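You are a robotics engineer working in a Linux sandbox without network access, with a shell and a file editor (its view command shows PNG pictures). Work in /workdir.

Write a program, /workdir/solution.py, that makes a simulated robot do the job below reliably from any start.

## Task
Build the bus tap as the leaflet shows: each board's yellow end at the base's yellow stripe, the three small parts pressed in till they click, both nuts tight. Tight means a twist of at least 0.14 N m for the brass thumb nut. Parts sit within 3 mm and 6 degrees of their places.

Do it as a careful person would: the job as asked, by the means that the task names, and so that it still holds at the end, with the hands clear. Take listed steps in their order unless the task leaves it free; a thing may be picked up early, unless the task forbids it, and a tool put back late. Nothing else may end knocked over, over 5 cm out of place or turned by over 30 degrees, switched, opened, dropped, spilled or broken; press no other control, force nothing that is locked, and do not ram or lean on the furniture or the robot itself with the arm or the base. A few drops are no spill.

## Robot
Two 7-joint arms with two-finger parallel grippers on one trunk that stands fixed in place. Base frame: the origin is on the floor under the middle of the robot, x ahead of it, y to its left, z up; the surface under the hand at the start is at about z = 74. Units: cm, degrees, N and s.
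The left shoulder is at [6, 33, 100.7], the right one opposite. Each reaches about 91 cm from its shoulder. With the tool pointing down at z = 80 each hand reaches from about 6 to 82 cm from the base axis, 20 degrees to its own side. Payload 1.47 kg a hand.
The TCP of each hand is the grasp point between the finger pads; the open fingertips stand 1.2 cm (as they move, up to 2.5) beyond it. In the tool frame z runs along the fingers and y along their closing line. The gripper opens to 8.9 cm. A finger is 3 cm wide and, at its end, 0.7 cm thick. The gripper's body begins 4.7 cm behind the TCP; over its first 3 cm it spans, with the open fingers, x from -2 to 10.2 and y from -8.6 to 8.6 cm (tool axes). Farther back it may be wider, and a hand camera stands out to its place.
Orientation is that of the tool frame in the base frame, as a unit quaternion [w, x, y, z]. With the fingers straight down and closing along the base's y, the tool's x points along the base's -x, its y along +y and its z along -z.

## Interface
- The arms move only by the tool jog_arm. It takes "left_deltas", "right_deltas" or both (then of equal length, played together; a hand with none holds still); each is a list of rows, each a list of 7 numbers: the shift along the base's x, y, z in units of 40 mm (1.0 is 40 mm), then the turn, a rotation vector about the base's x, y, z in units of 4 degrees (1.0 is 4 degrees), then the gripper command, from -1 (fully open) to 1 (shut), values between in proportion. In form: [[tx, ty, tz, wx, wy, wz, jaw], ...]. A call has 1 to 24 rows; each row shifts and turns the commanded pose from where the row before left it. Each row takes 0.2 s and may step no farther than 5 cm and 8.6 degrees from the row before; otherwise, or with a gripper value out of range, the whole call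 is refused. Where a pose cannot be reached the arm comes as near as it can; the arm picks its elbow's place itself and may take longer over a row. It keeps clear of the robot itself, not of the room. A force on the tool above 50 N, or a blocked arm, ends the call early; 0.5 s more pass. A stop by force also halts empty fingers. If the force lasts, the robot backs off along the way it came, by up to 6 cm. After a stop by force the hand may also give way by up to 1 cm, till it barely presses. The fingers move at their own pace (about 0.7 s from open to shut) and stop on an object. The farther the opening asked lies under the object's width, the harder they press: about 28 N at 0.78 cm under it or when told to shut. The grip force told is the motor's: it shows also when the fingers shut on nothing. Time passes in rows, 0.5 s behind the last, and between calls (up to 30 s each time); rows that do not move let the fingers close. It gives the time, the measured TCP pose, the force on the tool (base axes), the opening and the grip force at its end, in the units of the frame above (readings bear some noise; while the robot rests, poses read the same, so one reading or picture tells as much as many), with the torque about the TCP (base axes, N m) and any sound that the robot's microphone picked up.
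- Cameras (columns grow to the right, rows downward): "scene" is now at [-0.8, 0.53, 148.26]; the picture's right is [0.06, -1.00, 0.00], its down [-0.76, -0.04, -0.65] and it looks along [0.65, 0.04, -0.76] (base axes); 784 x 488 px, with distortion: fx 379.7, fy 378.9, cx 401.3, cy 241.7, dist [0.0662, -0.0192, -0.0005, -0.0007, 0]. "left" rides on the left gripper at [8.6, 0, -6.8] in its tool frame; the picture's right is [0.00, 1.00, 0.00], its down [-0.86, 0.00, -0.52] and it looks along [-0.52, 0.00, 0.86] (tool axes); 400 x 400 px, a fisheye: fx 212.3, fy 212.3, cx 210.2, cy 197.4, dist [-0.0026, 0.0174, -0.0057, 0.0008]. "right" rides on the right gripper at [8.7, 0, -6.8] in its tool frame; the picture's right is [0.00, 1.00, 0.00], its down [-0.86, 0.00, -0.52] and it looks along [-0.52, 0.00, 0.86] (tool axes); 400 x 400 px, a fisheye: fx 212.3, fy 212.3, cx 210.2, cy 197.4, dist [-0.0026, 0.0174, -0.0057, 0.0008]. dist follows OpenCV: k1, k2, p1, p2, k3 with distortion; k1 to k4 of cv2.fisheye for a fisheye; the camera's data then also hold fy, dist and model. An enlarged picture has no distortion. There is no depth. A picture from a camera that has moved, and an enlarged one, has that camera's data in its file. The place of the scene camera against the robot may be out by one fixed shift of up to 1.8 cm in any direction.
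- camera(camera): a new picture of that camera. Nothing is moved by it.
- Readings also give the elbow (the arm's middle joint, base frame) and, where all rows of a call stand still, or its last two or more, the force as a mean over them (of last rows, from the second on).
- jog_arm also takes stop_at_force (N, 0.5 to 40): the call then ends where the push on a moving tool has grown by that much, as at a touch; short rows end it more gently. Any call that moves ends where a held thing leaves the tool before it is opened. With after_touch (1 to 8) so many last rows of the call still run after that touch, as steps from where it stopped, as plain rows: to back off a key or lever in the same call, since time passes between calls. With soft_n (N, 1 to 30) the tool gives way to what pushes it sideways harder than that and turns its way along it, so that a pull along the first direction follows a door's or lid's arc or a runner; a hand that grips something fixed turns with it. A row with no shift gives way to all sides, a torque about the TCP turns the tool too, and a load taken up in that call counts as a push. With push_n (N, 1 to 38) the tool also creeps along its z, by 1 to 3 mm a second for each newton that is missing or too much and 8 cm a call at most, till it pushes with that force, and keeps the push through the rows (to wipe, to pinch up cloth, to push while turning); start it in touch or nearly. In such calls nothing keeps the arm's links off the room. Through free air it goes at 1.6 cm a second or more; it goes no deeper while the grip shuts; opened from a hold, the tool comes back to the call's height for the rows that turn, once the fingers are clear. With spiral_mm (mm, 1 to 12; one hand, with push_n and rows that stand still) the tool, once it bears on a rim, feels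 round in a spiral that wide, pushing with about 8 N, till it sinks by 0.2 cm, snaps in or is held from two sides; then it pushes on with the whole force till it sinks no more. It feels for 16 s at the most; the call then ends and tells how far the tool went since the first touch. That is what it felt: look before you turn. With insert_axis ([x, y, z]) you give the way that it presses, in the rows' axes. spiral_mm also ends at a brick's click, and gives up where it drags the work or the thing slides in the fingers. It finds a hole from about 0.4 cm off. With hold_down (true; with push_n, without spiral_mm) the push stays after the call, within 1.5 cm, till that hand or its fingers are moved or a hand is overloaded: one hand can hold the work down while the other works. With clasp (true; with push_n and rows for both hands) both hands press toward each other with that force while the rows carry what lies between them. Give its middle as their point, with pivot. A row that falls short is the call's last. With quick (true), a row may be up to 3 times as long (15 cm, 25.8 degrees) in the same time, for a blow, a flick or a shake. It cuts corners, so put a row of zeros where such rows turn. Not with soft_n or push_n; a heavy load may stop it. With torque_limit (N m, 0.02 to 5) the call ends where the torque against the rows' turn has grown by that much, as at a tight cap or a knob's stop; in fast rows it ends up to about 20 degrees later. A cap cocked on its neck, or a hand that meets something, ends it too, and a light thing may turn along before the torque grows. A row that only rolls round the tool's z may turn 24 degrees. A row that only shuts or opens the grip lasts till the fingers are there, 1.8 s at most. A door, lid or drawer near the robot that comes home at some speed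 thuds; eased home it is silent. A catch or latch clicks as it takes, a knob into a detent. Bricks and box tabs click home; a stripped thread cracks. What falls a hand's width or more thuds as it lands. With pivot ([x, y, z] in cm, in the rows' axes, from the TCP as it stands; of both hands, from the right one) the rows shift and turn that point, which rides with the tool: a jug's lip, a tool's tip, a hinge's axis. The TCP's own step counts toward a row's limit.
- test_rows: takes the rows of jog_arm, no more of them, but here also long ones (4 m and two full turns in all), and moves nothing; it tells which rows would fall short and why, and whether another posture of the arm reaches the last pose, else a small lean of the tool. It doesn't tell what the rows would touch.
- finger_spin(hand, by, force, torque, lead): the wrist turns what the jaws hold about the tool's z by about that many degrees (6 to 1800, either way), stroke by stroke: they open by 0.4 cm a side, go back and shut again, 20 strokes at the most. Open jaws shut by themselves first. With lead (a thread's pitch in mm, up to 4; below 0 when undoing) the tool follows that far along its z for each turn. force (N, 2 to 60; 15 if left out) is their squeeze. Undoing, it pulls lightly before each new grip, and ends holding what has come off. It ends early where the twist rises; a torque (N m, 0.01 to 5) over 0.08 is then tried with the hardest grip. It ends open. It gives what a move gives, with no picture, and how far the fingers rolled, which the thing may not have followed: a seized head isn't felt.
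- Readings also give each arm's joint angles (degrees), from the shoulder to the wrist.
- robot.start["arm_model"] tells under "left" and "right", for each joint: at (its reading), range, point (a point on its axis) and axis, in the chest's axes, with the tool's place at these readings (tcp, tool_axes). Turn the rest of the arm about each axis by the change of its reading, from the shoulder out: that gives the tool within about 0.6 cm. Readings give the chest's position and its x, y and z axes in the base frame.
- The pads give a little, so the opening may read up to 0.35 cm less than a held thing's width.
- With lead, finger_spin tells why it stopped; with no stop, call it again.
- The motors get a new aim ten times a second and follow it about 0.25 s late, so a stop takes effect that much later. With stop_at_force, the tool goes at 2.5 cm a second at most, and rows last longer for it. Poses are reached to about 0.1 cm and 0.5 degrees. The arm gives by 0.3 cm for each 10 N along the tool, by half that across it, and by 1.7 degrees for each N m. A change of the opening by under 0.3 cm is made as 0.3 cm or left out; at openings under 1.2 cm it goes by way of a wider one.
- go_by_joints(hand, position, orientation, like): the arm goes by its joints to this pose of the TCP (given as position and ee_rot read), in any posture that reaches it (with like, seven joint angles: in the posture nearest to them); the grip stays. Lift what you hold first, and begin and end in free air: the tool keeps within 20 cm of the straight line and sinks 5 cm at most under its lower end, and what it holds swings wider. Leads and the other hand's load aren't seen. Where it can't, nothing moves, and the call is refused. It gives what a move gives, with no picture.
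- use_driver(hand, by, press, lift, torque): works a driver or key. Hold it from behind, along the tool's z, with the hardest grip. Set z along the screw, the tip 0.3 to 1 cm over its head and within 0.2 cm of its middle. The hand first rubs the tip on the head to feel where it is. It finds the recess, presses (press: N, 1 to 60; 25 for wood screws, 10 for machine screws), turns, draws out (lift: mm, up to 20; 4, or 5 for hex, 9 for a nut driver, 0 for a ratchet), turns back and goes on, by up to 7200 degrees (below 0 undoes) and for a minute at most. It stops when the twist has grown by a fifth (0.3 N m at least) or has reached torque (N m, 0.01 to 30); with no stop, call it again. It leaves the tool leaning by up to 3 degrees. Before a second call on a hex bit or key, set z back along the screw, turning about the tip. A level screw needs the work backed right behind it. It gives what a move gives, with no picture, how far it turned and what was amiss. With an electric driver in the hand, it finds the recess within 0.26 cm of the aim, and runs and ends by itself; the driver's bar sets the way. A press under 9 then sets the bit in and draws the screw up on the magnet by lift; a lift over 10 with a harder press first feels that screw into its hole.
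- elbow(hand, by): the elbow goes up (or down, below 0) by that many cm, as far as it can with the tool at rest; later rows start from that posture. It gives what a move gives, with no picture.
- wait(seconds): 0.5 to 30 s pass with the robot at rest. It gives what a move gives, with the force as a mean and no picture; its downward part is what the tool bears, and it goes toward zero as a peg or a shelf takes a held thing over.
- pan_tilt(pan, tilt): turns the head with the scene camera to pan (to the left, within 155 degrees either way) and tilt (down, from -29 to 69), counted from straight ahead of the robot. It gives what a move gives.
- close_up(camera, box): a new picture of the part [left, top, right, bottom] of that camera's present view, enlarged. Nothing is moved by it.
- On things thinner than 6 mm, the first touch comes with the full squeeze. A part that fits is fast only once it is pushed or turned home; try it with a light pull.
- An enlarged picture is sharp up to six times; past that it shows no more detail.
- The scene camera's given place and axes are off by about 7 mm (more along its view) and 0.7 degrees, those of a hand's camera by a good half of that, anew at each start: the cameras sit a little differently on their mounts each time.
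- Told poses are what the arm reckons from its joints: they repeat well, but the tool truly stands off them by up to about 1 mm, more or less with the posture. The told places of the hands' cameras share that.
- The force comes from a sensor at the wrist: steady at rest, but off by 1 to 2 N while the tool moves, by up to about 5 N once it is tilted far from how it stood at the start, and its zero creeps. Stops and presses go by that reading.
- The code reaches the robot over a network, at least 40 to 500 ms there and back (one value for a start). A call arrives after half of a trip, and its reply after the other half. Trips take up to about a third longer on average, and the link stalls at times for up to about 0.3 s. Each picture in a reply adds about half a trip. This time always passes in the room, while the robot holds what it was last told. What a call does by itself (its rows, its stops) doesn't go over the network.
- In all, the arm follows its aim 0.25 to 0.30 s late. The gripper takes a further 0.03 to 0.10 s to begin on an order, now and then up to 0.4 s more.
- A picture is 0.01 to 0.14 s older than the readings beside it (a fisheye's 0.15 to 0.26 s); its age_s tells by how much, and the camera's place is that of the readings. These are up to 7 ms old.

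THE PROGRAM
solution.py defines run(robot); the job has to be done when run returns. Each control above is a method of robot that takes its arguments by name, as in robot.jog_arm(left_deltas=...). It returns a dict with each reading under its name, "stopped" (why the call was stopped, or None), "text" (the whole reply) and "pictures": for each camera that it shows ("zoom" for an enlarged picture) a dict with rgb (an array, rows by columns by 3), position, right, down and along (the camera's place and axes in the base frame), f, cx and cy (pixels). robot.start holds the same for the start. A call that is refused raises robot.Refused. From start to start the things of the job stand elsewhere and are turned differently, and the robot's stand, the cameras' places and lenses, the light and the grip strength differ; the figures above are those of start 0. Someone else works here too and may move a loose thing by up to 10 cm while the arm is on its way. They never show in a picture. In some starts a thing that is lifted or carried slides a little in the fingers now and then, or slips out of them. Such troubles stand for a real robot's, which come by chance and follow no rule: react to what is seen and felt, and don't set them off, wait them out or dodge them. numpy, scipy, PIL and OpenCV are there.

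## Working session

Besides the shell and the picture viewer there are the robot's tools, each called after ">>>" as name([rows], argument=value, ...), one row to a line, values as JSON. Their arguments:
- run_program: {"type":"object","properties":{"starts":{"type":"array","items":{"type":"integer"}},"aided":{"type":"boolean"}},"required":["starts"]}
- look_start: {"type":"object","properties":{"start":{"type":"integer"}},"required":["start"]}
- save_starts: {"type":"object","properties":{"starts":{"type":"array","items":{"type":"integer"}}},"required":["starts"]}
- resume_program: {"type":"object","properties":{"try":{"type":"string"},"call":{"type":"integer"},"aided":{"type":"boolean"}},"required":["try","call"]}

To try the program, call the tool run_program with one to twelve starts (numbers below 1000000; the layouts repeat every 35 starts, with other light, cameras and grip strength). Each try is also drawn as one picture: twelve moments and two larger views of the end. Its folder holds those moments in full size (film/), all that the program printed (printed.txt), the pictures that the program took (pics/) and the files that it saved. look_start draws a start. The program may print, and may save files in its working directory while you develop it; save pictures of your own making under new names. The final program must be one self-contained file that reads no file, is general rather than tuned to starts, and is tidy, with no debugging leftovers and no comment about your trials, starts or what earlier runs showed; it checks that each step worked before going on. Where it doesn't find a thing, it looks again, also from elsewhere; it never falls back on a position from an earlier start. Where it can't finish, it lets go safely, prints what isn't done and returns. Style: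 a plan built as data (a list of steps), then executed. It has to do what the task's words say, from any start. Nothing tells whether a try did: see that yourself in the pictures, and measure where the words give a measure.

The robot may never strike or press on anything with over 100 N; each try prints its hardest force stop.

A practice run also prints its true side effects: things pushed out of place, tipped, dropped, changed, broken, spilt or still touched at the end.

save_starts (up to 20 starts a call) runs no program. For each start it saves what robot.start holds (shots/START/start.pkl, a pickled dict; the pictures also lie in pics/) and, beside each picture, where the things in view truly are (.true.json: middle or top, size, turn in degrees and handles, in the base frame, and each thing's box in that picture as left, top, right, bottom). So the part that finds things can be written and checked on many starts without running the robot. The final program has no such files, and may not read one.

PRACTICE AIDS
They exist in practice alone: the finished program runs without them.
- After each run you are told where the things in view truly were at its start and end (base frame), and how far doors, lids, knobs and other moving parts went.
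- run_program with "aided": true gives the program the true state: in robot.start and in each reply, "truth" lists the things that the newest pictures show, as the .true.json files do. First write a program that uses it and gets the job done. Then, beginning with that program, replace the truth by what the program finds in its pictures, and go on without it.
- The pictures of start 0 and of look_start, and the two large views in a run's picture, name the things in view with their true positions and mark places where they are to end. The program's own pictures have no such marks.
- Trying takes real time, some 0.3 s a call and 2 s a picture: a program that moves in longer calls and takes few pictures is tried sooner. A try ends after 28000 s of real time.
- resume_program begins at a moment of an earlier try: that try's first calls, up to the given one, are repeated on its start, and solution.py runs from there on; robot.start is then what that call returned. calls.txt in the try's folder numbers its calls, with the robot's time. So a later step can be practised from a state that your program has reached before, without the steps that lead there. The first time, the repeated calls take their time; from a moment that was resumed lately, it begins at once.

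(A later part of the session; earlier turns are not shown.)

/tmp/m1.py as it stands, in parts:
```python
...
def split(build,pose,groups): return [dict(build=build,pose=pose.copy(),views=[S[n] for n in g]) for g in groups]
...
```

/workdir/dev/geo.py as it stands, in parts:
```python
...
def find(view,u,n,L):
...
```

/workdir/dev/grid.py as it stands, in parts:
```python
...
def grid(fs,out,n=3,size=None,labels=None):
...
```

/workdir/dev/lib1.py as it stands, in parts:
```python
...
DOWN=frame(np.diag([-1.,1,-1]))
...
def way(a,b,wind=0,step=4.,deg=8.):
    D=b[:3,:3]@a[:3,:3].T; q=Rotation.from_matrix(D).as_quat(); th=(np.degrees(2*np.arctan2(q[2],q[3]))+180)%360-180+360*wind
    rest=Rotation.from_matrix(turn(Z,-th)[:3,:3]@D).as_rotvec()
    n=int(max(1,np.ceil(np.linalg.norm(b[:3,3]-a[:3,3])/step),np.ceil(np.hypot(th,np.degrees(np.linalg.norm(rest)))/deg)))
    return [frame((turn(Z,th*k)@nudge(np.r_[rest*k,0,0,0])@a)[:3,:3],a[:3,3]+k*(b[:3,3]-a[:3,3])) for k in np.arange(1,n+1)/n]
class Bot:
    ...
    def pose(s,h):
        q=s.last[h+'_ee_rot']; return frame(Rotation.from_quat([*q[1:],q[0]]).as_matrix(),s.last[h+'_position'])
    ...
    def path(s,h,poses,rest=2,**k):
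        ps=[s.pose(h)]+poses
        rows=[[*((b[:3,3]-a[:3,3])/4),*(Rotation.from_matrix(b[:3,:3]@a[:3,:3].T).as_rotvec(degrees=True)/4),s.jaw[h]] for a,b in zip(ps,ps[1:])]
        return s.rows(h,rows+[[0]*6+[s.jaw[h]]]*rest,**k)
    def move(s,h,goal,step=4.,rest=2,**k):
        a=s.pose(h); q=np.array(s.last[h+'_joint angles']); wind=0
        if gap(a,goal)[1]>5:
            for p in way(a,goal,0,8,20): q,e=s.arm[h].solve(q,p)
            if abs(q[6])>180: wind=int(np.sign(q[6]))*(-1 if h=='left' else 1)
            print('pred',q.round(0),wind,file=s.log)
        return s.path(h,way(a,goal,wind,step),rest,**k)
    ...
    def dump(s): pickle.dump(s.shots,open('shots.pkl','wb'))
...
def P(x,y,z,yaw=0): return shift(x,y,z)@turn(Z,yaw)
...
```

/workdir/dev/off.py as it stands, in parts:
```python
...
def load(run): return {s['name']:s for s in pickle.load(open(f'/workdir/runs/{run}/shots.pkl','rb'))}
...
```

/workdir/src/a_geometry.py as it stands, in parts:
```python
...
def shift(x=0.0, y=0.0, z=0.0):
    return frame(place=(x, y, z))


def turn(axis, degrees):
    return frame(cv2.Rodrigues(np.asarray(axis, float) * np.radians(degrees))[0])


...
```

```bash
cd /workdir/runs/020_start1; sed "s/'right_mean force': \[[^]]*\]//" log.txt | cut -c1-260 | sed 's/w 3.*//' 
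```

```text
 t 653.1 right [55.85, -5.5, 83.92] F [-0.5, 0.5, 0.4] T [-0.08, -0.05, 0.0] 
 t 656.0 right [55.85, -5.44, 83.92] F [-0.6, 0.3, 0.4] T [-0.05, -0.06, 0.0] 
spin 0.14 t 668.7 right [55.81, -5.49, 83.94] F [-0.2, 0.3, 0.4] T [-0.05, -0.02, 0.0] 
## fingers rolled: 1.0; strokes: 2; stopped: the twist at the wrist rose to the torque asked for [152.6, -65.3, -98.9, 97.5, -65.8, 78.8, -79.1]
## bus tap base [53.9, -1.1, 78.2] -92.0 0
## brass thumb nut [55.7, -5.4, 81.8] 22.0 0
spin 0.18 t 683.3 right [55.8, -5.46, 83.94] F [-0.4, 0.4, 0.4] T [-0.07, -0.06, 0.0] 
## fingers rolled: 15.0; strokes: 2; stopped: the twist at the wrist rose to the torque asked for [152.8, -63.4, -100.5, 97.9, -64.1, 76.9, -61.7]
## bus tap base [53.9, -1.1, 78.2] -92.0 0
## brass thumb nut [55.7, -5.4, 81.8] 22.0 0
spin 0.22 t 696.9 right [55.8, -5.45, 83.94] F [-0.2, 0.3, 0.5] T [-0.05, -0.02, 0.0] 
## fingers rolled: 1.0; strokes: 2; stopped: the twist at the wrist rose to the torque asked for [152.9, -62.8, -101.0, 98.0, -63.5, 76.3, -56.9]
## bus tap base [53.9, -1.1, 78.2] -92.0 0
## brass thumb nut [55.7, -5.4, 81.8] 18.0 0
spin 0.26 t 710.9 right [55.75, -5.4, 83.92] F [-0.1, 0.3, 0.5] T [-0.05, 0.0, 0.0] 
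## fingers rolled: 1.0; strokes: 2; stopped: the twist at the wrist rose to the torque asked for [153.0, -62.0, -101.7, 98.2, -62.8, 75.4, -49.8]
## bus tap base [53.9, -1.1, 78.2] -92.0 0
## brass thumb nut [55.7, -5.4, 81.8] 12.0 0
spin 0.3 t 721.5 right [55.76, -5.43, 83.87] F [-0.2, 0.4, 0.2] T [-0.07, -0.01, 0.0] 
## fingers rolled: 120.0; strokes: 2 [157.2, -49.7, -113.7, 99.7, -49.7, 65.2, 64.4]
## bus tap base [53.9, -1.0, 78.2] -96.0 0
## brass thumb nut [55.4, -5.4, 81.8] 6.0 0
spin 0.4 t 739.9 right [55.86, -5.3, 83.96] F [-0.3, 0.2, 0.5] T [-0.03, -0.04, 0.0] 
## fingers rolled: 120.0; strokes: 3 [156.4, -52.1, -111.3, 99.0, -52.1, 67.1, 65.4]
## bus tap base [60.0, -3.1, 78.2] -179.0 0
## brass thumb nut [55.7, -5.2, 81.8] -78.0 0
spin 0.5 t 758.8 right [56.07, -4.91, 83.92] F [-0.4, 0.3, 0.5] T [-0.06, -0.04, 0.01] 
## fingers rolled: 120.0; strokes: 3 [156.3, -54.0, -110.0, 98.2, -53.8, 68.0, 65.5]
## bus tap base [60.5, -3.8, 78.2] 167.0 0
## brass thumb nut [55.9, -4.8, 81.8] -93.0 0
spin 0.7 t 776.7 right [55.92, -4.39, 83.88] F [-0.3, 0.1, 0.8] T [-0.03, -0.04, 0.0] 
## fingers rolled: 120.0; strokes: 3 [156.8, -55.2, -109.1, 97.4, -54.7, 69.2, 66.0]
## bus tap base [60.7, -3.7, 78.2] 160.0 0
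## brass thumb nut [55.9, -4.1, 81.8] -101.0 0
```

```bash
cd /workdir; cat > /tmp/exp.py <<'EOF'
def run(robot):
    b=Bot(robot); h='right'; C=[b.pose(h)]; L=open('acc.txt','w')
    def rep(w):
        e=b.pose(h); print(w,b.last['clock'],((e[:3,3]-C[0][:3,3])*10).round(1),Rotation.from_matrix(e[:3,:3]@C[0][:3,:3].T).as_rotvec(degrees=True).round(2),file=L,flush=True)
    def go(T,w,rest=2,step=4,**k):
        ps=[C[0]]+way(C[0],T,0,step); C[0]=T
        rows=[[*((q[:3,3]-a[:3,3])/4),*(Rotation.from_matrix(q[:3,:3]@a[:3,:3].T).as_rotvec(degrees=True)/4),b.jaw[h]] for a,q in zip(ps,ps[1:])]
        b.rows(h,rows+[[0]*6+[b.jaw[h]]]*rest,**k); rep(w)
    def wait(t): b.last=robot.wait(seconds=t); rep('  wait')
    for yaw in(-90,-200):
        go(P(54,-3,95,yaw)@DOWN,'far'); wait(.5); wait(1); wait(3)
        go(shift(0,0,-6)@C[0],'down 6'); wait(1); wait(3)
        for d in((.03,0,0),(.03,0,0),(.1,0,0),(-.03,0,0),(-.1,0,0),(0,.05,0),(0,.05,0),(0,-.1,0),(0,0,-.3),(0,0,-.3),(0,0,-.3)): go(shift(*d)@C[0],d)
        go(shift(0,0,.9)@C[0],'up'); go(shift(0,0,-.9)@C[0],'slow down',step=.1); wait(1)
    b.move(h,P(40,-40,105,-45)@DOWN); print(b.last[h+'_joint angles'],file=L)
    for like in([54,-44,-46,126,-30,88,-117],[20,-30,-10,126,-10,80,-130]):
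        t=b.last['clock']; q=Rotation.from_matrix((turn(Z,-45)@DOWN)[:3,:3]).as_quat()
        r=robot.go_by_joints(hand=h,position=[40,-40,105],orientation=[q[3],*q[:3]],like=like); b.last=r; print(r[h+'_joint angles'],r[h+'_elbow'],r[h+'_position'],r['clock']-t,r['text'][r['text'].find('head pan'):],file=L)
    r=robot.elbow(hand=h,by=20); print(r[h+'_joint angles'],r[h+'_elbow'],file=L)
EOF
cat src/a_geometry.py dev/lib1.py /tmp/exp.py > solution.py
```

```text
(no output)
```

>>> resume_program(try="010_start1", call=20, aided=true)

```text
start 1: the program ran to its end; ended at 127 s after 46 calls; force stops 0; side effects: none; picture: runs/021_start1/film.png
truly, at the start (base frame, cm): bus tap base middle [54.0, -1.0, 78.2], turned -90.0 degrees; black interface board middle [56.9, 24.6, 76.1], turned -1.0 degrees; green driver board middle [57.1, 33.4, 76.1], turned -1.0 degrees; brown perfboard middle [47.0, 14.7, 74.9], turned -172.0 degrees; white spacer bar middle [70.9, -26.9, 75.4], turned -30.0 degrees; white spacer bar middle [51.1, -20.9, 75.4], turned -44.0 degrees; white spacer bar middle [51.7, -13.6, 75.4], turned 43.0 degrees; white spacer bar middle [35.5, -24.3, 75.2], turned 36.0 degrees; blue transceiver module middle [57.3, -13.6, 75.2], turned 178.0 degrees; red isolator module middle [42.1, -2.8, 75.0], turned -79.0 degrees; purple resistor plug middle [57.7, -21.0, 74.8], turned 154.0 degrees; brass thumb nut middle [62.9, 2.7, 74.9], turned -33.0 degrees; brass thumb nut middle [61.9, -4.9, 74.9], turned -8.0 degrees; teal battery cell middle [53.3, -38.5, 78.1], turned -90.0 degrees; teal battery cell middle [57.3, -38.5, 78.1], turned -90.0 degrees; teal battery cell middle [51.3, -43.3, 78.1], turned -90.0 degrees
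truly, at the end (base frame, cm): bus tap base middle [54.0, -1.0, 78.2], turned -90.0 degrees; black interface board middle [54.0, -0.6, 76.3], turned -91.0 degrees; green driver board middle [57.1, 33.4, 76.1], turned -1.0 degrees; brown perfboard middle [47.0, 14.7, 74.9], turned -172.0 degrees; white spacer bar middle [70.9, -26.9, 75.4], turned -30.0 degrees; white spacer bar middle [51.1, -20.9, 75.4], turned -44.0 degrees; white spacer bar middle [51.7, -13.6, 75.4], turned 43.0 degrees; white spacer bar middle [35.5, -24.3, 75.2], turned 36.0 degrees; blue transceiver module middle [57.3, -13.6, 75.2], turned 178.0 degrees; red isolator module middle [42.1, -2.8, 75.0], turned -79.0 degrees; purple resistor plug middle [57.7, -21.0, 74.8], turned 154.0 degrees; brass thumb nut middle [62.9, 2.7, 74.9], turned -33.0 degrees; brass thumb nut middle [61.9, -4.9, 74.9], turned -8.0 degrees; teal battery cell middle [51.3, -43.3, 78.1], turned -90.0 degrees; teal battery cell middle [53.3, -38.5, 78.1], turned -90.0 degrees; teal battery cell middle [55.3, -43.3, 78.1], turned -90.0 degrees
```

```bash
cd /workdir/runs/021_start1; cat acc.txt
```

```text
far 42.2 [ 0.9 -0.3  0. ] [0.16 0.   0.08]
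  wait 43.4 [ 0.8 -0.7  0. ] [0.16 0.   0.08]
  wait 45.1 [ 0.9 -0.7  0. ] [0.16 0.   0.08]
  wait 48.9 [ 0.9 -0.7  0. ] [0.16 0.   0.08]
down 6 50.5 [ 0.2 -0.2 -0.7] [0.16 0.   0.08]
  wait 52.3 [ 0.2 -0.2 -0.5] [0.16 0.   0.08]
  wait 56.0 [ 0.2 -0.2 -0.5] [0.16 0.   0.08]
(0.03, 0, 0) 57.4 [-0.1 -0.2 -0.5] [0.16 0.   0.08]
(0.03, 0, 0) 58.8 [ 0.5  0.  -0.4] [0.16 0.   0.08]
(0.1, 0, 0) 60.2 [ 0.8  0.  -0.5] [0.16 0.   0.08]
(-0.03, 0, 0) 61.6 [ 1.1 -0.1 -0.4] [0.16 0.   0.08]
(-0.1, 0, 0) 63.0 [ 1.  -0.2 -0.4] [0.16 0.   0.08]
(0, 0.05, 0) 64.4 [ 1.  -0.7 -0.4] [0.16 0.   0.08]
(0, 0.05, 0) 65.8 [ 0.8  0.  -0.3] [0.16 0.   0.08]
(0, -0.1, 0) 67.2 [ 0.8 -0.1 -0.3] [0.16 0.   0.08]
(0, 0, -0.3) 68.5 [ 0.  -0.1 -0.4] [0.16 0.   0.08]
(0, 0, -0.3) 70.0 [ 0.  -0.2  0.1] [0.16 0.   0.08]
(0, 0, -0.3) 71.3 [-0.2  0.1  0.1] [0.16 0.   0.08]
up 72.7 [ 0.7 -0.2 -0.2] [0.16 0.   0.08]
slow down 76.0 [-0.1 -0.4 -0.2] [0.16 0.   0.08]
  wait 77.7 [-0.1 -0.4 -0.3] [0.16 0.   0.08]
far 81.7 [ 0.4  0.  -0.3] [ 0.21 -0.15  0.08]
  wait 83.0 [ 0.4 -0.1 -0.3] [ 0.21 -0.15  0.19]
  wait 84.8 [ 0.4 -0.1 -0.3] [ 0.21 -0.15  0.19]
  wait 88.5 [ 0.4 -0.1 -0.3] [ 0.21 -0.15  0.19]
down 6 90.1 [ 0.8 -0.5 -0.5] [ 0.09 -0.13  0.19]
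  wait 91.8 [ 0.8 -0.5 -0.4] [ 0.09 -0.13  0.19]
  wait 95.6 [ 0.8 -0.5 -0.4] [ 0.09 -0.13  0.19]
(0.03, 0, 0) 97.0 [ 0.5 -0.5 -0.4] [ 0.09 -0.13  0.19]
(0.03, 0, 0) 98.4 [ 0.2 -0.5 -0.4] [ 0.09 -0.13  0.19]
(0.1, 0, 0) 99.8 [ 0.1 -0.1 -0.6] [ 0.09 -0.13  0.19]
(-0.03, 0, 0) 101.2 [ 0.4 -0.2 -0.6] [ 0.09 -0.13  0.19]
(-0.1, 0, 0) 102.6 [ 0.5 -0.3 -0.6] [ 0.21 -0.15  0.19]
(0, 0.05, 0) 104.0 [ 0.5 -0.8 -0.6] [ 0.09 -0.13  0.19]
(0, 0.05, 0) 105.4 [ 0.5 -0.3 -0.6] [ 0.09 -0.13  0.19]
(0, -0.1, 0) 106.8 [ 0.3 -0.4 -0.5] [ 0.21 -0.15  0.19]
(0, 0, -0.3) 108.2 [ 0.6 -0.3 -0.9] [ 0.09 -0.13  0.19]
(0, 0, -0.3) 109.6 [ 0.7 -0.3 -0.8] [ 0.09 -0.13  0.19]
(0, 0, -0.3) 111.0 [ 0.8 -0.3 -0.9] [ 0.09 -0.13  0.19]
up 112.4 [ 0.5 -0.3 -1. ] [ 0.21 -0.15  0.19]
slow down 115.6 [ 0.7 -0.4 -0.6] [ 0.09 -0.13  0.19]
  wait 117.4 [ 0.7 -0.4 -0.6] [ 0.09 -0.13  0.19]
[74.0, -61.1, -51.2, 123.6, -43.8, 100.8, -102.0]
[52.8, -42.3, -45.8, 125.9, -28.9, 87.1, -118.0] [-1.28, -48.79, 124.79] [40.0, -39.97, 105.06] 1.4000000000000057 head pan, tilt: [8.5, 57.8]
[14.0, -27.9, -20.4, 127.9, -9.4, 78.6, -137.6] [-2.62, -37.02, 128.89] [39.99, -39.99, 104.98] 1.7000000000000028 head pan, tilt: [8.5, 57.8]
[14.1, -27.9, -20.5, 127.9, -9.4, 78.6, -137.5] [-2.61, -37.11, 128.9]
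```

```bash
cd /workdir; cat > /tmp/exp.py <<'EOF'
def run(robot):
    b=Bot(robot)
    robot.pan_tilt(pan=0,tilt=52)
    for h,s in(('left',1),('right',-1)): b.move(h,shift(34,48*s,104)@turn(Z,30*s)@DOWN,rest=0)
    K=robot.camera(camera='scene')['pictures']['scene']; ax=np.array([K['right'],K['down'],K['along']])
    out={'full':K}
    for n,(y0,y1) in dict(all=(-48,54),L=(-5,54),R=(-48,8)).items():
        v=(np.array([[x,y,74] for x in(30,98) for y in(y0,y1)])-K['position'])@ax.T; u=[K['cx'],K['cy']]+K['f']*v[:,:2]/v[:,2:]
        box=[int(x) for x in(*u.min(0),*u.max(0))]; r=robot.close_up(camera='scene',box=box); out[n]=r['pictures']['zoom']; out[n+'box']=box
    out['truth']=robot.camera(camera='scene')['truth']; out['q']=[b.last[h+'_joint angles'] for h in b.jaw]
    pickle.dump(out,open('survey.pkl','wb'))
EOF
cat src/a_geometry.py dev/lib1.py /tmp/exp.py > solution.py
```

```text
(no output)
```

>>> run_program(starts=[0,4,5,7,14,16,17,18,21,22,25,30], aided=true)

```text
start 0: the program ran to its end; ended at 9 s after 8 calls; force stops 0; side effects: none; picture: runs/022_start0/film.png
truly, at the start (base frame, cm): bus tap base middle [53.5, 8.9, 78.1], turned 165.0 degrees; black interface board middle [65.6, 34.3, 76.1], turned 6.0 degrees; green driver board middle [64.7, 43.0, 76.1], turned 6.0 degrees; brown perfboard middle [72.7, 22.6, 75.7], turned 79.0 degrees; white spacer bar middle [67.7, -10.0, 75.4], turned -73.0 degrees; white spacer bar middle [71.6, -23.7, 75.4], turned -70.0 degrees; white spacer bar middle [50.9, -24.1, 75.2], turned -59.0 degrees; white spacer bar middle [80.4, -24.6, 75.4], turned -102.0 degrees; blue transceiver module middle [79.4, -12.3, 75.6], turned 32.0 degrees; red isolator module middle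 [63.3, -4.4, 75.2], turned -152.0 degrees; purple resistor plug middle [71.1, 4.7, 74.8], turned -115.0 degrees; brass thumb nut middle [65.0, 0.9, 74.9], turned -98.0 degrees; brass thumb nut middle [69.8, 10.2, 74.9], turned -164.0 degrees; board rest middle [65.9, 34.3, 74.9], turned -84.0 degrees; new gear middle [62.2, 57.1, 74.8], turned -90.0 degrees; leaflet middle [91.8, 15.3, 87.5], turned -97.0 degrees
truly, at the end (base frame, cm): bus tap base middle [53.5, 8.9, 78.1], turned 165.0 degrees; black interface board middle [65.6, 34.3, 76.1], turned 6.0 degrees; green driver board middle [64.7, 43.0, 76.1], turned 6.0 degrees; brown perfboard middle [72.7, 22.6, 75.7], turned 79.0 degrees; white spacer bar middle [67.7, -10.0, 75.4], turned -73.0 degrees; white spacer bar middle [71.6, -23.7, 75.4], turned -70.0 degrees; white spacer bar middle [50.9, -24.1, 75.2], turned -59.0 degrees; white spacer bar middle [80.4, -24.6, 75.4], turned -102.0 degrees; blue transceiver module middle [79.4, -12.3, 75.6], turned 32.0 degrees; red isolator module middle [63.3, -4.4, 75.2], turned -152.0 degrees; purple resistor plug middle [71.1, 4.7, 74.8], turned -115.0 degrees; brass thumb nut middle [65.0, 0.9, 74.9], turned -98.0 degrees; brass thumb nut middle [69.8, 10.2, 74.9], turned -164.0 degrees; teal battery cell middle [61.3, -33.3, 78.1], turned -90.0 degrees; new gear middle [62.2, 57.1, 74.8], turned -90.0 degrees; teal battery cell middle [65.3, -33.3, 78.1], turned -90.0 degrees

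start 4: the program ran to its end; ended at 9 s after 8 calls; force stops 0; side effects: none; picture: runs/022_start4/film.png
truly, at the start (base frame, cm): bus tap base middle [59.3, 10.8, 78.2], turned -94.0 degrees; black interface board middle [59.1, 33.2, 76.1], turned 11.0 degrees; green driver board middle [57.5, 41.9, 76.1], turned 11.0 degrees; brown perfboard middle [68.9, 19.7, 75.8], turned -89.0 degrees; white spacer bar middle [47.1, 5.5, 75.2], turned -102.0 degrees; white spacer bar middle [47.2, 10.9, 75.2], turned 163.0 degrees; white spacer bar middle [55.5, -2.7, 75.4], turned 70.0 degrees; white spacer bar middle [46.3, -2.8, 75.2], turned -23.0 degrees; blue transceiver module middle [63.0, -5.5, 75.2], turned -121.0 degrees; red isolator module middle [72.5, -15.2, 75.4], turned -175.0 degrees; purple resistor plug middle [62.5, -22.9, 74.8], turned -84.0 degrees; brass thumb nut middle [70.8, 10.4, 74.9], turned -119.0 degrees; board rest middle [59.4, 33.3, 74.9], turned -79.0 degrees; teal battery cell middle [58.3, -28.5, 78.1], turned -90.0 degrees; teal battery cell middle [56.3, -33.3, 78.1], turned -90.0 degrees; new gear middle [57.2, 57.1, 74.8], turned -90.0 degrees
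truly, at the end (base frame, cm): bus tap base middle [59.3, 10.8, 78.2], turned -94.0 degrees; black interface board middle [59.1, 33.2, 76.1], turned 11.0 degrees; green driver board middle [57.5, 41.9, 76.1], turned 11.0 degrees; brown perfboard middle [68.9, 19.7, 75.8], turned -89.0 degrees; white spacer bar middle [47.1, 5.5, 75.2], turned -102.0 degrees; white spacer bar middle [47.2, 10.9, 75.2], turned 163.0 degrees; white spacer bar middle [55.5, -2.7, 75.4], turned 70.0 degrees; white spacer bar middle [46.3, -2.8, 75.2], turned -23.0 degrees; blue transceiver module middle [63.0, -5.5, 75.2], turned -121.0 degrees; red isolator module middle [72.5, -15.2, 75.4], turned -175.0 degrees; purple resistor plug middle [62.5, -22.9, 74.8], turned -84.0 degrees; brass thumb nut middle [71.5, 15.5, 74.9], turned 91.0 degrees; brass thumb nut middle [70.8, 10.4, 74.9], turned -119.0 degrees; teal battery cell middle [56.3, -33.3, 78.1], turned -90.0 degrees; new gear middle [57.2, 57.1, 74.8], turned -90.0 degrees; teal battery cell middle [60.3, -33.3, 78.1], turned -90.0 degrees

start 5: the program ran to its end; ended at 7 s after 8 calls; force stops 0; side effects: none; picture: runs/022_start5/film.png
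truly, at the start (base frame, cm): bus tap base middle [58.8, 15.1, 78.2], turned -88.0 degrees; black interface board middle [64.4, 38.5, 76.1], turned 1.0 degrees; green driver board middle [64.2, 47.3, 76.1], turned 1.0 degrees; brown perfboard middle [64.6, 29.7, 76.3], turned 1.0 degrees; white spacer bar middle [46.0, 8.9, 75.2], turned -40.0 degrees; white spacer bar middle [80.2, -9.9, 75.4], turned 66.0 degrees; white spacer bar middle [70.9, -16.3, 75.4], turned 42.0 degrees; white spacer bar middle [57.7, -7.5, 75.4], turned -140.0 degrees; blue transceiver module middle [55.0, 3.6, 75.2], turned -64.0 degrees; red isolator module middle [62.8, 1.4, 75.2], turned -49.0 degrees; purple resistor plug middle [55.6, -18.2, 74.8], turned -93.0 degrees; brass thumb nut middle [68.5, 19.5, 74.9], turned 168.0 degrees; brass thumb nut middle [73.6, 24.2, 74.9], turned -43.0 degrees; teal battery cell middle [58.3, -23.5, 78.1], turned -90.0 degrees; teal battery cell middle [56.3, -28.3, 78.1], turned -90.0 degrees; teal battery cell middle [62.3, -23.5, 78.1], turned -90.0 degrees
truly, at the end (base frame, cm): bus tap base middle [58.8, 15.1, 78.2], turned -88.0 degrees; black interface board middle [64.4, 38.5, 76.1], turned 1.0 degrees; green driver board middle [64.2, 47.3, 76.1], turned 1.0 degrees; brown perfboard middle [64.6, 29.7, 76.3], turned 1.0 degrees; white spacer bar middle [46.0, 8.9, 75.2], turned -40.0 degrees; white spacer bar middle [80.2, -9.9, 75.4], turned 66.0 degrees; white spacer bar middle [70.9, -16.3, 75.4], turned 42.0 degrees; white spacer bar middle [57.7, -7.5, 75.4], turned -140.0 degrees; blue transceiver module middle [55.0, 3.6, 75.2], turned -64.0 degrees; red isolator module middle [62.8, 1.4, 75.2], turned -49.0 degrees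; purple resistor plug middle [55.6, -18.2, 74.8], turned -93.0 degrees; brass thumb nut middle [68.5, 19.5, 74.9], turned 168.0 degrees; brass thumb nut middle [73.6, 24.2, 74.9], turned -43.0 degrees; teal battery cell middle [56.3, -28.3, 78.1], turned -90.0 degrees; battery pack base middle [61.8, -52.2, 78.3], turned -90.0 degrees; new gear middle [57.2, 62.1, 74.8], turned -90.0 degrees

start 7: the program ran to its end; ended at 8 s after 8 calls; force stops 0; side effects: none; picture: runs/022_start7/film.png
truly, at the start (base frame, cm): bus tap base middle [54.8, -0.1, 78.2], turned -90.0 degrees; black interface board middle [56.5, 23.0, 76.1], turned 9.0 degrees; green driver board middle [55.1, 31.7, 76.1], turned 9.0 degrees; brown perfboard middle [51.6, 12.9, 75.8], turned 168.0 degrees; white spacer bar middle [49.2, -25.1, 75.4], turned -31.0 degrees; white spacer bar middle [43.5, -10.2, 75.2], turned 142.0 degrees; white spacer bar middle [42.5, -17.7, 75.2], turned -136.0 degrees; white spacer bar middle [52.2, -16.9, 75.4], turned -78.0 degrees; blue transceiver module middle [50.5, -11.4, 75.2], turned -160.0 degrees; red isolator module middle [77.7, -21.7, 75.2], turned 154.0 degrees; purple resistor plug middle [53.3, -31.3, 74.7], turned -151.0 degrees; brass thumb nut middle [65.3, 0.0, 74.9], turned 20.0 degrees; brass thumb nut middle [55.4, -11.3, 74.9], turned -145.0 degrees; teal battery cell middle [53.3, -38.5, 78.1], turned -90.0 degrees; teal battery cell middle [57.3, -38.5, 78.1], turned -90.0 degrees; teal battery cell middle [51.3, -43.3, 78.1], turned -90.0 degrees
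truly, at the end (base frame, cm): bus tap base middle [54.8, -0.1, 78.2], turned -90.0 degrees; black interface board middle [56.5, 23.0, 76.1], turned 9.0 degrees; green driver board middle [55.1, 31.7, 76.1], turned 9.0 degrees; brown perfboard middle [51.6, 12.9, 75.8], turned 168.0 degrees; white spacer bar middle [49.2, -25.1, 75.4], turned -31.0 degrees; white spacer bar middle [43.5, -10.2, 75.2], turned 142.0 degrees; white spacer bar middle [42.5, -17.7, 75.2], turned -136.0 degrees; white spacer bar middle [52.2, -16.9, 75.4], turned -78.0 degrees; blue transceiver module middle [50.5, -11.4, 75.2], turned -160.0 degrees; red isolator module middle [77.7, -21.7, 75.2], turned 154.0 degrees; purple resistor plug middle [53.3, -31.3, 74.7], turned -151.0 degrees; brass thumb nut middle [65.3, 0.0, 74.9], turned 20.0 degrees; brass thumb nut middle [55.4, -11.3, 74.9], turned -145.0 degrees; teal battery cell middle [51.3, -43.3, 78.1], turned -90.0 degrees; red knurled nut middle [58.2, 62.1, 85.9], turned -90.0 degrees; teal battery cell middle [53.3, -38.5, 78.1], turned -90.0 degrees

start 14: the program ran to its end; ended at 7 s after 8 calls; force stops 0; side effects: none; picture: runs/022_start14/film.png
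truly, at the start (base frame, cm): bus tap base middle [62.2, 14.4, 78.2], turned -122.0 degrees; black interface board middle [67.0, 38.2, 76.1], turned -10.0 degrees; green driver board middle [68.6, 46.9, 76.1], turned -10.0 degrees; brown perfboard middle [65.4, 29.6, 76.3], turned -10.0 degrees; white spacer bar middle [76.9, 30.9, 75.4], turned 165.0 degrees; white spacer bar middle [82.4, -4.5, 75.4], turned 173.0 degrees; white spacer bar middle [61.4, -10.5, 75.4], turned 115.0 degrees; white spacer bar middle [69.1, -7.0, 75.4], turned 25.0 degrees; blue transceiver module middle [62.0, -4.4, 75.2], turned -93.0 degrees; red isolator module middle [82.8, -11.8, 75.2], turned 150.0 degrees; purple resistor plug middle [74.3, 11.6, 74.8], turned -134.0 degrees; brass thumb nut middle [76.9, 23.3, 74.9], turned 36.0 degrees; brass thumb nut middle [73.8, 18.2, 74.9], turned 52.0 degrees; teal battery cell middle [63.3, -23.5, 78.1], turned -90.0 degrees; teal battery cell middle [61.3, -28.3, 78.1], turned -90.0 degrees; teal battery cell middle [67.3, -23.5, 78.1], turned -90.0 degrees
truly, at the end (base frame, cm): bus tap base middle [62.2, 14.4, 78.2], turned -122.0 degrees; black interface board middle [67.0, 38.2, 76.1], turned -10.0 degrees; green driver board middle [68.6, 46.9, 76.1], turned -10.0 degrees; brown perfboard middle [65.4, 29.6, 76.3], turned -10.0 degrees; white spacer bar middle [76.9, 30.9, 75.4], turned 165.0 degrees; white spacer bar middle [82.4, -4.5, 75.4], turned 173.0 degrees; white spacer bar middle [61.4, -10.5, 75.4], turned 115.0 degrees; white spacer bar middle [69.1, -7.0, 75.4], turned 25.0 degrees; blue transceiver module middle [62.0, -4.4, 75.2], turned -93.0 degrees; red isolator module middle [82.8, -11.8, 75.2],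 turned 150.0 degrees; purple resistor plug middle [74.3, 11.6, 74.8], turned -134.0 degrees; brass thumb nut middle [76.9, 23.3, 74.9], turned 36.0 degrees; brass thumb nut middle [73.8, 18.2, 74.9], turned 52.0 degrees; teal battery cell middle [61.3, -28.3, 78.1], turned -90.0 degrees; new gear middle [62.2, 62.1, 74.8], turned -90.0 degrees; battery pack base middle [66.8, -52.2, 78.3], turned -90.0 degrees

start 16: the program ran to its end; ended at 10 s after 8 calls; force stops 0; side effects: none; picture: runs/022_start16/film.png
truly, at the start (base frame, cm): bus tap base middle [39.5, -0.7, 78.0], turned -67.0 degrees; black interface board middle [54.8, 17.4, 76.1], turned -7.0 degrees; green driver board middle [55.9, 26.1, 76.1], turned -7.0 degrees; brown perfboard middle [57.7, -1.6, 74.9], turned 21.0 degrees; white spacer bar middle [52.8, -25.2, 75.4], turned -165.0 degrees; white spacer bar middle [39.0, 14.1, 75.2], turned -164.0 degrees; white spacer bar middle [75.6, -24.3, 75.4], turned 30.0 degrees; white spacer bar middle [69.5, -12.2, 75.4], turned 170.0 degrees; blue transceiver module middle [58.1, -14.8, 75.2], turned 29.0 degrees; red isolator module middle [57.6, -24.0, 75.2], turned -46.0 degrees; purple resistor plug middle [64.1, 13.0, 74.8], turned -92.0 degrees; brass thumb nut middle [65.8, 0.7, 74.9], turned 58.0 degrees; brass thumb nut middle [62.6, -4.4, 74.9], turned 58.0 degrees; teal battery cell middle [53.3, -38.5, 78.1], turned -90.0 degrees; teal battery cell middle [51.3, -43.3, 78.1], turned -90.0 degrees; teal battery cell middle [57.3, -38.5, 78.1], turned -90.0 degrees
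truly, at the end (base frame, cm): bus tap base middle [39.5, -0.7, 78.0], turned -67.0 degrees; black interface board middle [54.8, 17.4, 76.1], turned -7.0 degrees; green driver board middle [55.9, 26.1, 76.1], turned -7.0 degrees; brown perfboard middle [57.7, -1.6, 74.9], turned 21.0 degrees; white spacer bar middle [52.8, -25.2, 75.4], turned -165.0 degrees; white spacer bar middle [39.0, 14.1, 75.2], turned -164.0 degrees; white spacer bar middle [75.6, -24.3, 75.4], turned 30.0 degrees; white spacer bar middle [69.5, -12.2, 75.4], turned 170.0 degrees; blue transceiver module middle [58.1, -14.8, 75.2], turned 29.0 degrees; red isolator module middle [57.6, -24.0, 75.2], turned -46.0 degrees; purple resistor plug middle [64.1, 13.0, 74.8], turned -92.0 degrees; brass thumb nut middle [65.8, 0.7, 74.9], turned 58.0 degrees; brass thumb nut middle [62.6, -4.4, 74.9], turned 58.0 degrees; teal battery cell middle [51.3, -43.3, 78.1], turned -90.0 degrees; red knurled nut middle [58.2, 62.1, 85.9], turned -90.0 degrees; teal battery cell middle [53.3, -38.5, 78.1], turned -90.0 degrees

start 17: the program ran to its end; ended at 7 s after 8 calls; force stops 0; side effects: none; picture: runs/022_start17/film.png
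truly, at the start (base frame, cm): bus tap base middle [53.6, -7.9, 78.1], turned 170.0 degrees; black interface board middle [59.8, 23.9, 76.1], turned -3.0 degrees; green driver board middle [60.3, 32.7, 76.1], turned -3.0 degrees; brown perfboard middle [70.9, 10.1, 74.9], turned -91.0 degrees; white spacer bar middle [56.6, -33.8, 75.4], turned 88.0 degrees; white spacer bar middle [64.2, -23.6, 75.4], turned -166.0 degrees; white spacer bar middle [72.4, -32.5, 74.8], turned -89.0 degrees; white spacer bar middle [79.0, -27.1, 75.4], turned 174.0 degrees; blue transceiver module middle [64.8, -29.6, 75.2], turned -153.0 degrees; red isolator module middle [57.5, -27.5, 75.2], turned -72.0 degrees; purple resistor plug middle [57.3, -20.1, 74.8], turned -62.0 degrees; brass thumb nut middle [74.0, -2.4, 74.9], turned -85.0 degrees; brass thumb nut middle [55.6, 3.9, 74.9], turned 151.0 degrees; teal battery cell middle [58.3, -38.5, 78.1], turned -90.0 degrees; teal battery cell middle [56.3, -43.3, 78.1], turned -90.0 degrees; teal battery cell middle [62.3, -38.5, 78.1], turned -90.0 degrees
truly, at the end (base frame, cm): bus tap base middle [53.6, -7.9, 78.1], turned 170.0 degrees; black interface board middle [59.8, 23.9, 76.1], turned -3.0 degrees; green driver board middle [60.3, 32.7, 76.1], turned -3.0 degrees; brown perfboard middle [70.9, 10.1, 74.9], turned -91.0 degrees; white spacer bar middle [56.6, -33.8, 75.4], turned 88.0 degrees; white spacer bar middle [64.2, -23.6, 75.4], turned -166.0 degrees; white spacer bar middle [72.4, -32.5, 74.8], turned -89.0 degrees; white spacer bar middle [79.0, -27.1, 75.4], turned 174.0 degrees; blue transceiver module middle [64.8, -29.6, 75.2], turned -153.0 degrees; red isolator module middle [57.5, -27.5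, 75.2], turned -72.0 degrees; purple resistor plug middle [57.3, -20.1, 74.8], turned -62.0 degrees; brass thumb nut middle [74.0, -2.4, 74.9], turned -85.0 degrees; brass thumb nut middle [55.6, 3.9, 74.9], turned 151.0 degrees; teal battery cell middle [56.3, -43.3, 78.1], turned -90.0 degrees; teal battery cell middle [58.3, -38.5, 78.1], turned -90.0 degrees; red knurled nut middle [63.2, 62.1, 85.9], turned -90.0 degrees

start 18: the program ran to its end; ended at 8 s after 8 calls; force stops 0; side effects: none; picture: runs/022_start18/film.png
truly, at the start (base frame, cm): bus tap base middle [53.4, -3.5, 78.2], turned 92.0 degrees; black interface board middle [54.3, 18.3, 76.1], turned -5.0 degrees; green driver board middle [55.1, 27.0, 76.1], turned -5.0 degrees; brown perfboard middle [66.1, 5.4, 75.7], turned -95.0 degrees; white spacer bar middle [36.0, -19.2, 75.2], turned -106.0 degrees; white spacer bar middle [66.8, -34.5, 75.4], turned -49.0 degrees; white spacer bar middle [49.8, -27.5, 75.4], turned -108.0 degrees; white spacer bar middle [57.8, -33.7, 75.4], turned -135.0 degrees; blue transceiver module middle [58.2, -24.9, 75.2], turned -47.0 degrees; red isolator module middle [52.5, -22.4, 75.2], turned 173.0 degrees; purple resistor plug middle [43.5, 0.9, 74.6], turned 178.0 degrees; brass thumb nut middle [55.4, -16.1, 74.9], turned -120.0 degrees; board rest middle [54.6, 18.2, 74.9], turned -95.0 degrees; teal battery cell middle [53.3, -43.5, 78.1], turned -90.0 degrees; teal battery cell middle [57.3, -43.5, 78.1], turned -90.0 degrees; teal battery cell middle [51.3, -48.3, 78.1], turned -90.0 degrees
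truly, at the end (base frame, cm): bus tap base middle [53.4, -3.5, 78.2], turned 92.0 degrees; black interface board middle [54.3, 18.3, 76.1], turned -5.0 degrees; green driver board middle [55.1, 27.0, 76.1], turned -5.0 degrees; brown perfboard middle [66.1, 5.4, 75.7], turned -95.0 degrees; white spacer bar middle [36.0, -19.2, 75.2], turned -106.0 degrees; white spacer bar middle [66.8, -34.5, 75.4], turned -49.0 degrees; white spacer bar middle [49.8, -27.5, 75.4], turned -108.0 degrees; white spacer bar middle [57.8, -33.7, 75.4], turned -135.0 degrees; blue transceiver module middle [58.2, -24.9, 75.2], turned -47.0 degrees; red isolator module middle [52.5, -22.4, 75.2], turned 173.0 degrees; purple resistor plug middle [43.5, 0.9, 74.6], turned 178.0 degrees; brass thumb nut middle [69.3, 1.9, 74.9], turned 64.0 degrees; brass thumb nut middle [55.4, -16.1, 74.9], turned -120.0 degrees; teal battery cell middle [51.3, -48.3, 78.1], turned -90.0 degrees; red knurled nut middle [58.2, 57.1, 85.9], turned -90.0 degrees; stripped gear middle [55.1, 57.1, 81.2], turned -90.0 degrees

start 21: the program ran to its end; ended at 7 s after 8 calls; force stops 0; side effects: none; picture: runs/022_start21/film.png
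truly, at the start (base frame, cm): bus tap base middle [55.6, -4.0, 78.1], turned -88.0 degrees; black interface board middle [62.5, 23.1, 76.1], turned -3.0 degrees; green driver board middle [63.0, 31.9, 76.1], turned -3.0 degrees; brown perfboard middle [65.1, 11.4, 76.3], turned 89.0 degrees; white spacer bar middle [89.0, -22.5, 75.4], turned 159.0 degrees; white spacer bar middle [67.9, -16.0, 75.4], turned 3.0 degrees; white spacer bar middle [69.6, 2.3, 75.4], turned 95.0 degrees; white spacer bar middle [64.6, -22.9, 75.4], turned 27.0 degrees; blue transceiver module middle [56.3, -15.4, 75.2], turned 83.0 degrees; red isolator module middle [72.6, 15.4, 75.2], turned -88.0 degrees; purple resistor plug middle [67.6, -5.9, 74.8], turned -81.0 degrees; brass thumb nut middle [73.7, 9.2, 74.9], turned 115.0 degrees; brass thumb nut middle [75.2, -1.5, 74.9], turned -56.0 degrees; board rest middle [62.8, 23.1, 74.9], turned -93.0 degrees; teal battery cell middle [63.3, -38.5, 78.1], turned -90.0 degrees; teal battery cell middle [61.3, -43.3, 78.1], turned -90.0 degrees
truly, at the end (base frame, cm): bus tap base middle [55.6, -4.0, 78.1], turned -88.0 degrees; black interface board middle [62.5, 23.1, 76.1], turned -3.0 degrees; green driver board middle [63.0, 31.9, 76.1], turned -3.0 degrees; brown perfboard middle [65.1, 11.4, 76.3], turned 89.0 degrees; white spacer bar middle [89.0, -22.5, 75.4], turned 159.0 degrees; white spacer bar middle [67.9, -16.0, 75.4], turned 3.0 degrees; white spacer bar middle [69.6, 2.3, 75.4], turned 95.0 degrees; white spacer bar middle [64.6, -22.9, 75.4], turned 27.0 degrees; blue transceiver module middle [56.3, -15.4, 75.2], turned 83.0 degrees; red isolator module middle [72.6, 15.4, 75.2], turned -88.0 degrees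; purple resistor plug middle [67.6, -5.9, 74.8], turned -81.0 degrees; brass thumb nut middle [73.7, 9.2, 74.9], turned 115.0 degrees; brass thumb nut middle [75.2, -1.5, 74.9], turned -56.0 degrees; teal battery cell middle [61.3, -43.3, 78.1], turned -90.0 degrees; teal battery cell middle [63.3, -38.5, 78.1], turned -90.0 degrees; new gear middle [62.2, 47.1, 74.8], turned -90.0 degrees

start 22: the program ran to its end; ended at 6 s after 8 calls; force stops 0; side effects: none; picture: runs/022_start22/film.png
truly, at the start (base frame, cm): bus tap base middle [51.0, -3.9, 78.1], turned 3.0 degrees; black interface board middle [56.5, 23.4, 76.1], turned 0.0 degrees; green driver board middle [56.5, 32.2, 76.1], turned 0.0 degrees; brown perfboard middle [47.2, 14.6, 74.9], turned 178.0 degrees; white spacer bar middle [45.8, -30.1, 75.4], turned 10.0 degrees; white spacer bar middle [40.3, -2.5, 75.2], turned -22.0 degrees; white spacer bar middle [47.8, -14.9, 75.4], turned -17.0 degrees; white spacer bar middle [57.6, 4.5, 75.4], turned -107.0 degrees; blue transceiver module middle [36.8, -13.0, 75.0], turned -179.0 degrees; red isolator module middle [59.1, -33.0, 75.2], turned 95.0 degrees; purple resistor plug middle [67.8, -19.6, 75.2], turned 105.0 degrees; brass thumb nut middle [66.1, 4.2, 74.9], turned -117.0 degrees; brass thumb nut middle [55.9, -12.5, 74.9], turned -17.0 degrees; board rest middle [56.8, 23.4, 74.9], turned -90.0 degrees; teal battery cell middle [53.3, -38.5, 78.1], turned -90.0 degrees; teal battery cell middle [57.3, -38.5, 78.1], turned -90.0 degrees
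truly, at the end (base frame, cm): bus tap base middle [51.0, -3.9, 78.1], turned 3.0 degrees; black interface board middle [56.5, 23.4, 76.1], turned 0.0 degrees; green driver board middle [56.5, 32.2, 76.1], turned 0.0 degrees; brown perfboard middle [47.2, 14.6, 74.9], turned 178.0 degrees; white spacer bar middle [45.8, -30.1, 75.4], turned 10.0 degrees; white spacer bar middle [40.3, -2.5, 75.2], turned -22.0 degrees; white spacer bar middle [47.8, -14.9, 75.4], turned -17.0 degrees; white spacer bar middle [57.6, 4.5, 75.4], turned -107.0 degrees; blue transceiver module middle [36.8, -13.0, 75.0], turned -179.0 degrees; red isolator module middle [59.1, -33.0, 75.2], turned 95.0 degrees; purple resistor plug middle [67.8, -19.6, 75.2], turned 105.0 degrees; brass thumb nut middle [66.1, 4.2, 74.9], turned -117.0 degrees; brass thumb nut middle [55.9, -12.5, 74.9], turned -17.0 degrees; teal battery cell middle [51.3, -43.3, 78.1], turned -90.0 degrees; red knurled nut middle [58.2, 62.1, 85.9], turned -90.0 degrees; teal battery cell middle [53.3, -38.5, 78.1], turned -90.0 degrees

start 25: the program ran to its end; ended at 8 s after 8 calls; force stops 0; side effects: none; picture: runs/022_start25/film.png
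truly, at the start (base frame, cm): bus tap base middle [54.8, 9.9, 78.2], turned -90.0 degrees; black interface board middle [54.8, 32.4, 76.1], turned 10.0 degrees; green driver board middle [53.4, 41.1, 76.1], turned 10.0 degrees; brown perfboard middle [66.8, 23.9, 75.9], turned -106.0 degrees; white spacer bar middle [54.2, -7.0, 75.4], turned -62.0 degrees; white spacer bar middle [78.1, -19.9, 75.4], turned -43.0 degrees; white spacer bar middle [47.3, 11.3, 75.4], turned -27.0 degrees; white spacer bar middle [58.9, -20.0, 75.4], turned -2.0 degrees; blue transceiver module middle [62.6, -15.5, 75.4], turned 3.0 degrees; red isolator module middle [43.6, -24.8, 75.0], turned 115.0 degrees; purple resistor plug middle [48.3, -14.7, 74.8], turned -119.0 degrees; brass thumb nut middle [69.0, 8.8, 74.9], turned -86.0 degrees; teal battery cell middle [53.3, -28.5, 78.1], turned -90.0 degrees; teal battery cell middle [57.3, -28.5, 78.1], turned -90.0 degrees; teal battery cell middle [51.3, -33.3, 78.1], turned -90.0 degrees; teal battery cell middle [55.3, -33.3, 78.1], turned -90.0 degrees
truly, at the end (base frame, cm): bus tap base middle [54.8, 9.9, 78.2], turned -90.0 degrees; black interface board middle [54.8, 32.4, 76.1], turned 10.0 degrees; green driver board middle [53.4, 41.1, 76.1], turned 10.0 degrees; brown perfboard middle [66.8, 23.9, 75.9], turned -106.0 degrees; white spacer bar middle [54.2, -7.0, 75.4], turned -62.0 degrees; white spacer bar middle [78.1, -19.9, 75.4], turned -43.0 degrees; white spacer bar middle [47.3, 11.3, 75.4], turned -27.0 degrees; white spacer bar middle [58.9, -20.0, 75.4], turned -2.0 degrees; blue transceiver module middle [62.6, -15.5, 75.4], turned 3.0 degrees; red isolator module middle [43.6, -24.8, 75.0],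 turned 115.0 degrees; purple resistor plug middle [48.3, -14.7, 74.8], turned -119.0 degrees; brass thumb nut middle [65.4, 27.6, 74.9], turned 92.0 degrees; brass thumb nut middle [69.0, 8.8, 74.9], turned -86.0 degrees; teal battery cell middle [51.3, -33.3, 78.1], turned -90.0 degrees; new gear middle [52.2, 57.1, 74.8], turned -90.0 degrees; teal battery cell middle [55.3, -33.3, 78.1], turned -90.0 degrees

start 30: the program ran to its end; ended at 7 s after 8 calls; force stops 0; side effects: none; picture: runs/022_start30/film.png
truly, at the start (base frame, cm): bus tap base middle [54.0, 15.5, 78.2], turned 50.0 degrees; black interface board middle [60.7, 39.0, 76.1], turned 3.0 degrees; green driver board middle [60.2, 47.8, 76.1], turned 3.0 degrees; brown perfboard middle [68.5, 25.1, 75.7], turned -105.0 degrees; white spacer bar middle [69.9, 11.6, 75.4], turned 97.0 degrees; white spacer bar middle [58.3, -8.6, 75.4], turned -20.0 degrees; white spacer bar middle [58.5, 1.4, 75.4], turned -128.0 degrees; white spacer bar middle [52.5, -0.9, 75.4], turned -15.0 degrees; blue transceiver module middle [69.8, -8.6, 75.6], turned -120.0 degrees; red isolator module middle [78.9, -10.5, 75.2], turned -120.0 degrees; purple resistor plug middle [65.4, -18.3, 74.8], turned -61.0 degrees; brass thumb nut middle [70.4, 15.5, 74.9], turned 160.0 degrees; board rest middle [61.0, 39.0, 74.9], turned -87.0 degrees; teal battery cell middle [58.3, -23.5, 78.1], turned -90.0 degrees; teal battery cell middle [56.3, -28.3, 78.1], turned -90.0 degrees; teal battery cell middle [62.3, -23.5, 78.1], turned -90.0 degrees
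truly, at the end (base frame, cm): bus tap base middle [54.0, 15.5, 78.2], turned 50.0 degrees; black interface board middle [60.7, 39.0, 76.1], turned 3.0 degrees; green driver board middle [60.2, 47.8, 76.1], turned 3.0 degrees; brown perfboard middle [68.5, 25.1, 75.7], turned -105.0 degrees; white spacer bar middle [69.9, 11.6, 75.4], turned 97.0 degrees; white spacer bar middle [58.3, -8.6, 75.4], turned -20.0 degrees; white spacer bar middle [58.5, 1.4, 75.4], turned -128.0 degrees; white spacer bar middle [52.5, -0.9, 75.4], turned -15.0 degrees; blue transceiver module middle [69.8, -8.6, 75.6], turned -120.0 degrees; red isolator module middle [78.9, -10.5, 75.2], turned -120.0 degrees; purple resistor plug middle [65.4, -18.3, 74.8], turned -61.0 degrees; brass thumb nut middle [70.4, 15.5, 74.9], turned 160.0 degrees; teal battery cell middle [56.3, -28.3, 78.1], turned -90.0 degrees; new gear middle [57.2, 62.1, 74.8], turned -90.0 degrees; battery pack base middle [61.8, -52.2, 78.3], turned -90.0 degrees; board rest middle [61.0, 39.0, 74.9], turned -87.0 degrees
```

```bash
cd /workdir; ls -d runs/02[2-9]* runs/03*; ls -l --time-style=full-iso runs/0[23]*/survey.pkl | cut -c30-; python3 - <<'EOF'
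import pickle,glob,sys
sys.path.insert(0,'dev'); from grid import grid
fs=sorted(glob.glob('runs/*/survey.pkl')); S=[pickle.load(open(f,'rb')) for f in fs]
print(S[0]['allbox'],S[0]['all']['f'],S[0]['q'],S[1]['q'])
grid([s['all']['rgb'] for s in S[:6]],'/tmp/g.png',2,None,[f.split('/')[1] for f in fs])
grid([s['all']['rgb'] for s in S[6:]],'/tmp/g2.png',2,None,[f.split('/')[1] for f in fs[6:]])
EOF
```

```text
runs/022_start0
runs/022_start14
runs/022_start16
runs/022_start17
runs/022_start18
runs/022_start21
runs/022_start22
runs/022_start25
runs/022_start30
runs/022_start4
runs/022_start5
runs/022_start7
182 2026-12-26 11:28:46.398135951 +0000 runs/022_start0/survey.pkl
182 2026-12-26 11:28:46.258934238 +0000 runs/022_start14/survey.pkl
189 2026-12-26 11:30:02.946139180 +0000 runs/022_start16/survey.pkl
189 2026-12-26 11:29:56.814138921 +0000 runs/022_start17/survey.pkl
185 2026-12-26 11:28:43.510135829 +0000 runs/022_start18/survey.pkl
182 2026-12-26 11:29:54.746138834 +0000 runs/022_start21/survey.pkl
189 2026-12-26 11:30:01.702139127 +0000 runs/022_start22/survey.pkl
182 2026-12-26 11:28:46.489035722 +0000 runs/022_start25/survey.pkl
177 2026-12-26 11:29:18.714296572 +0000 runs/022_start30/survey.pkl
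182 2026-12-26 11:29:19.810444116 +0000 runs/022_start4/survey.pkl
182 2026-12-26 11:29:17.370137257 +0000 runs/022_start5/survey.pkl
189 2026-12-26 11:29:18.310137297 +0000 runs/022_start7/survey.pkl
[135, 138, 636, 345] 608.6 [[49.4, -61.0, -47.1, 130.2, -40.3, 98.2, -135.1], [39.0, -52.3, -44.4, 131.4, -33.6, 91.1, -142.5]] [[16.7, -39.7, -33.0, 133.1, -20.5, 82.2, -156.9], [34.5, -49.2, -42.9, 131.6, -30.6, 88.9, -146.1]]ls: cannot access 'runs/03*': No such file or directory
```

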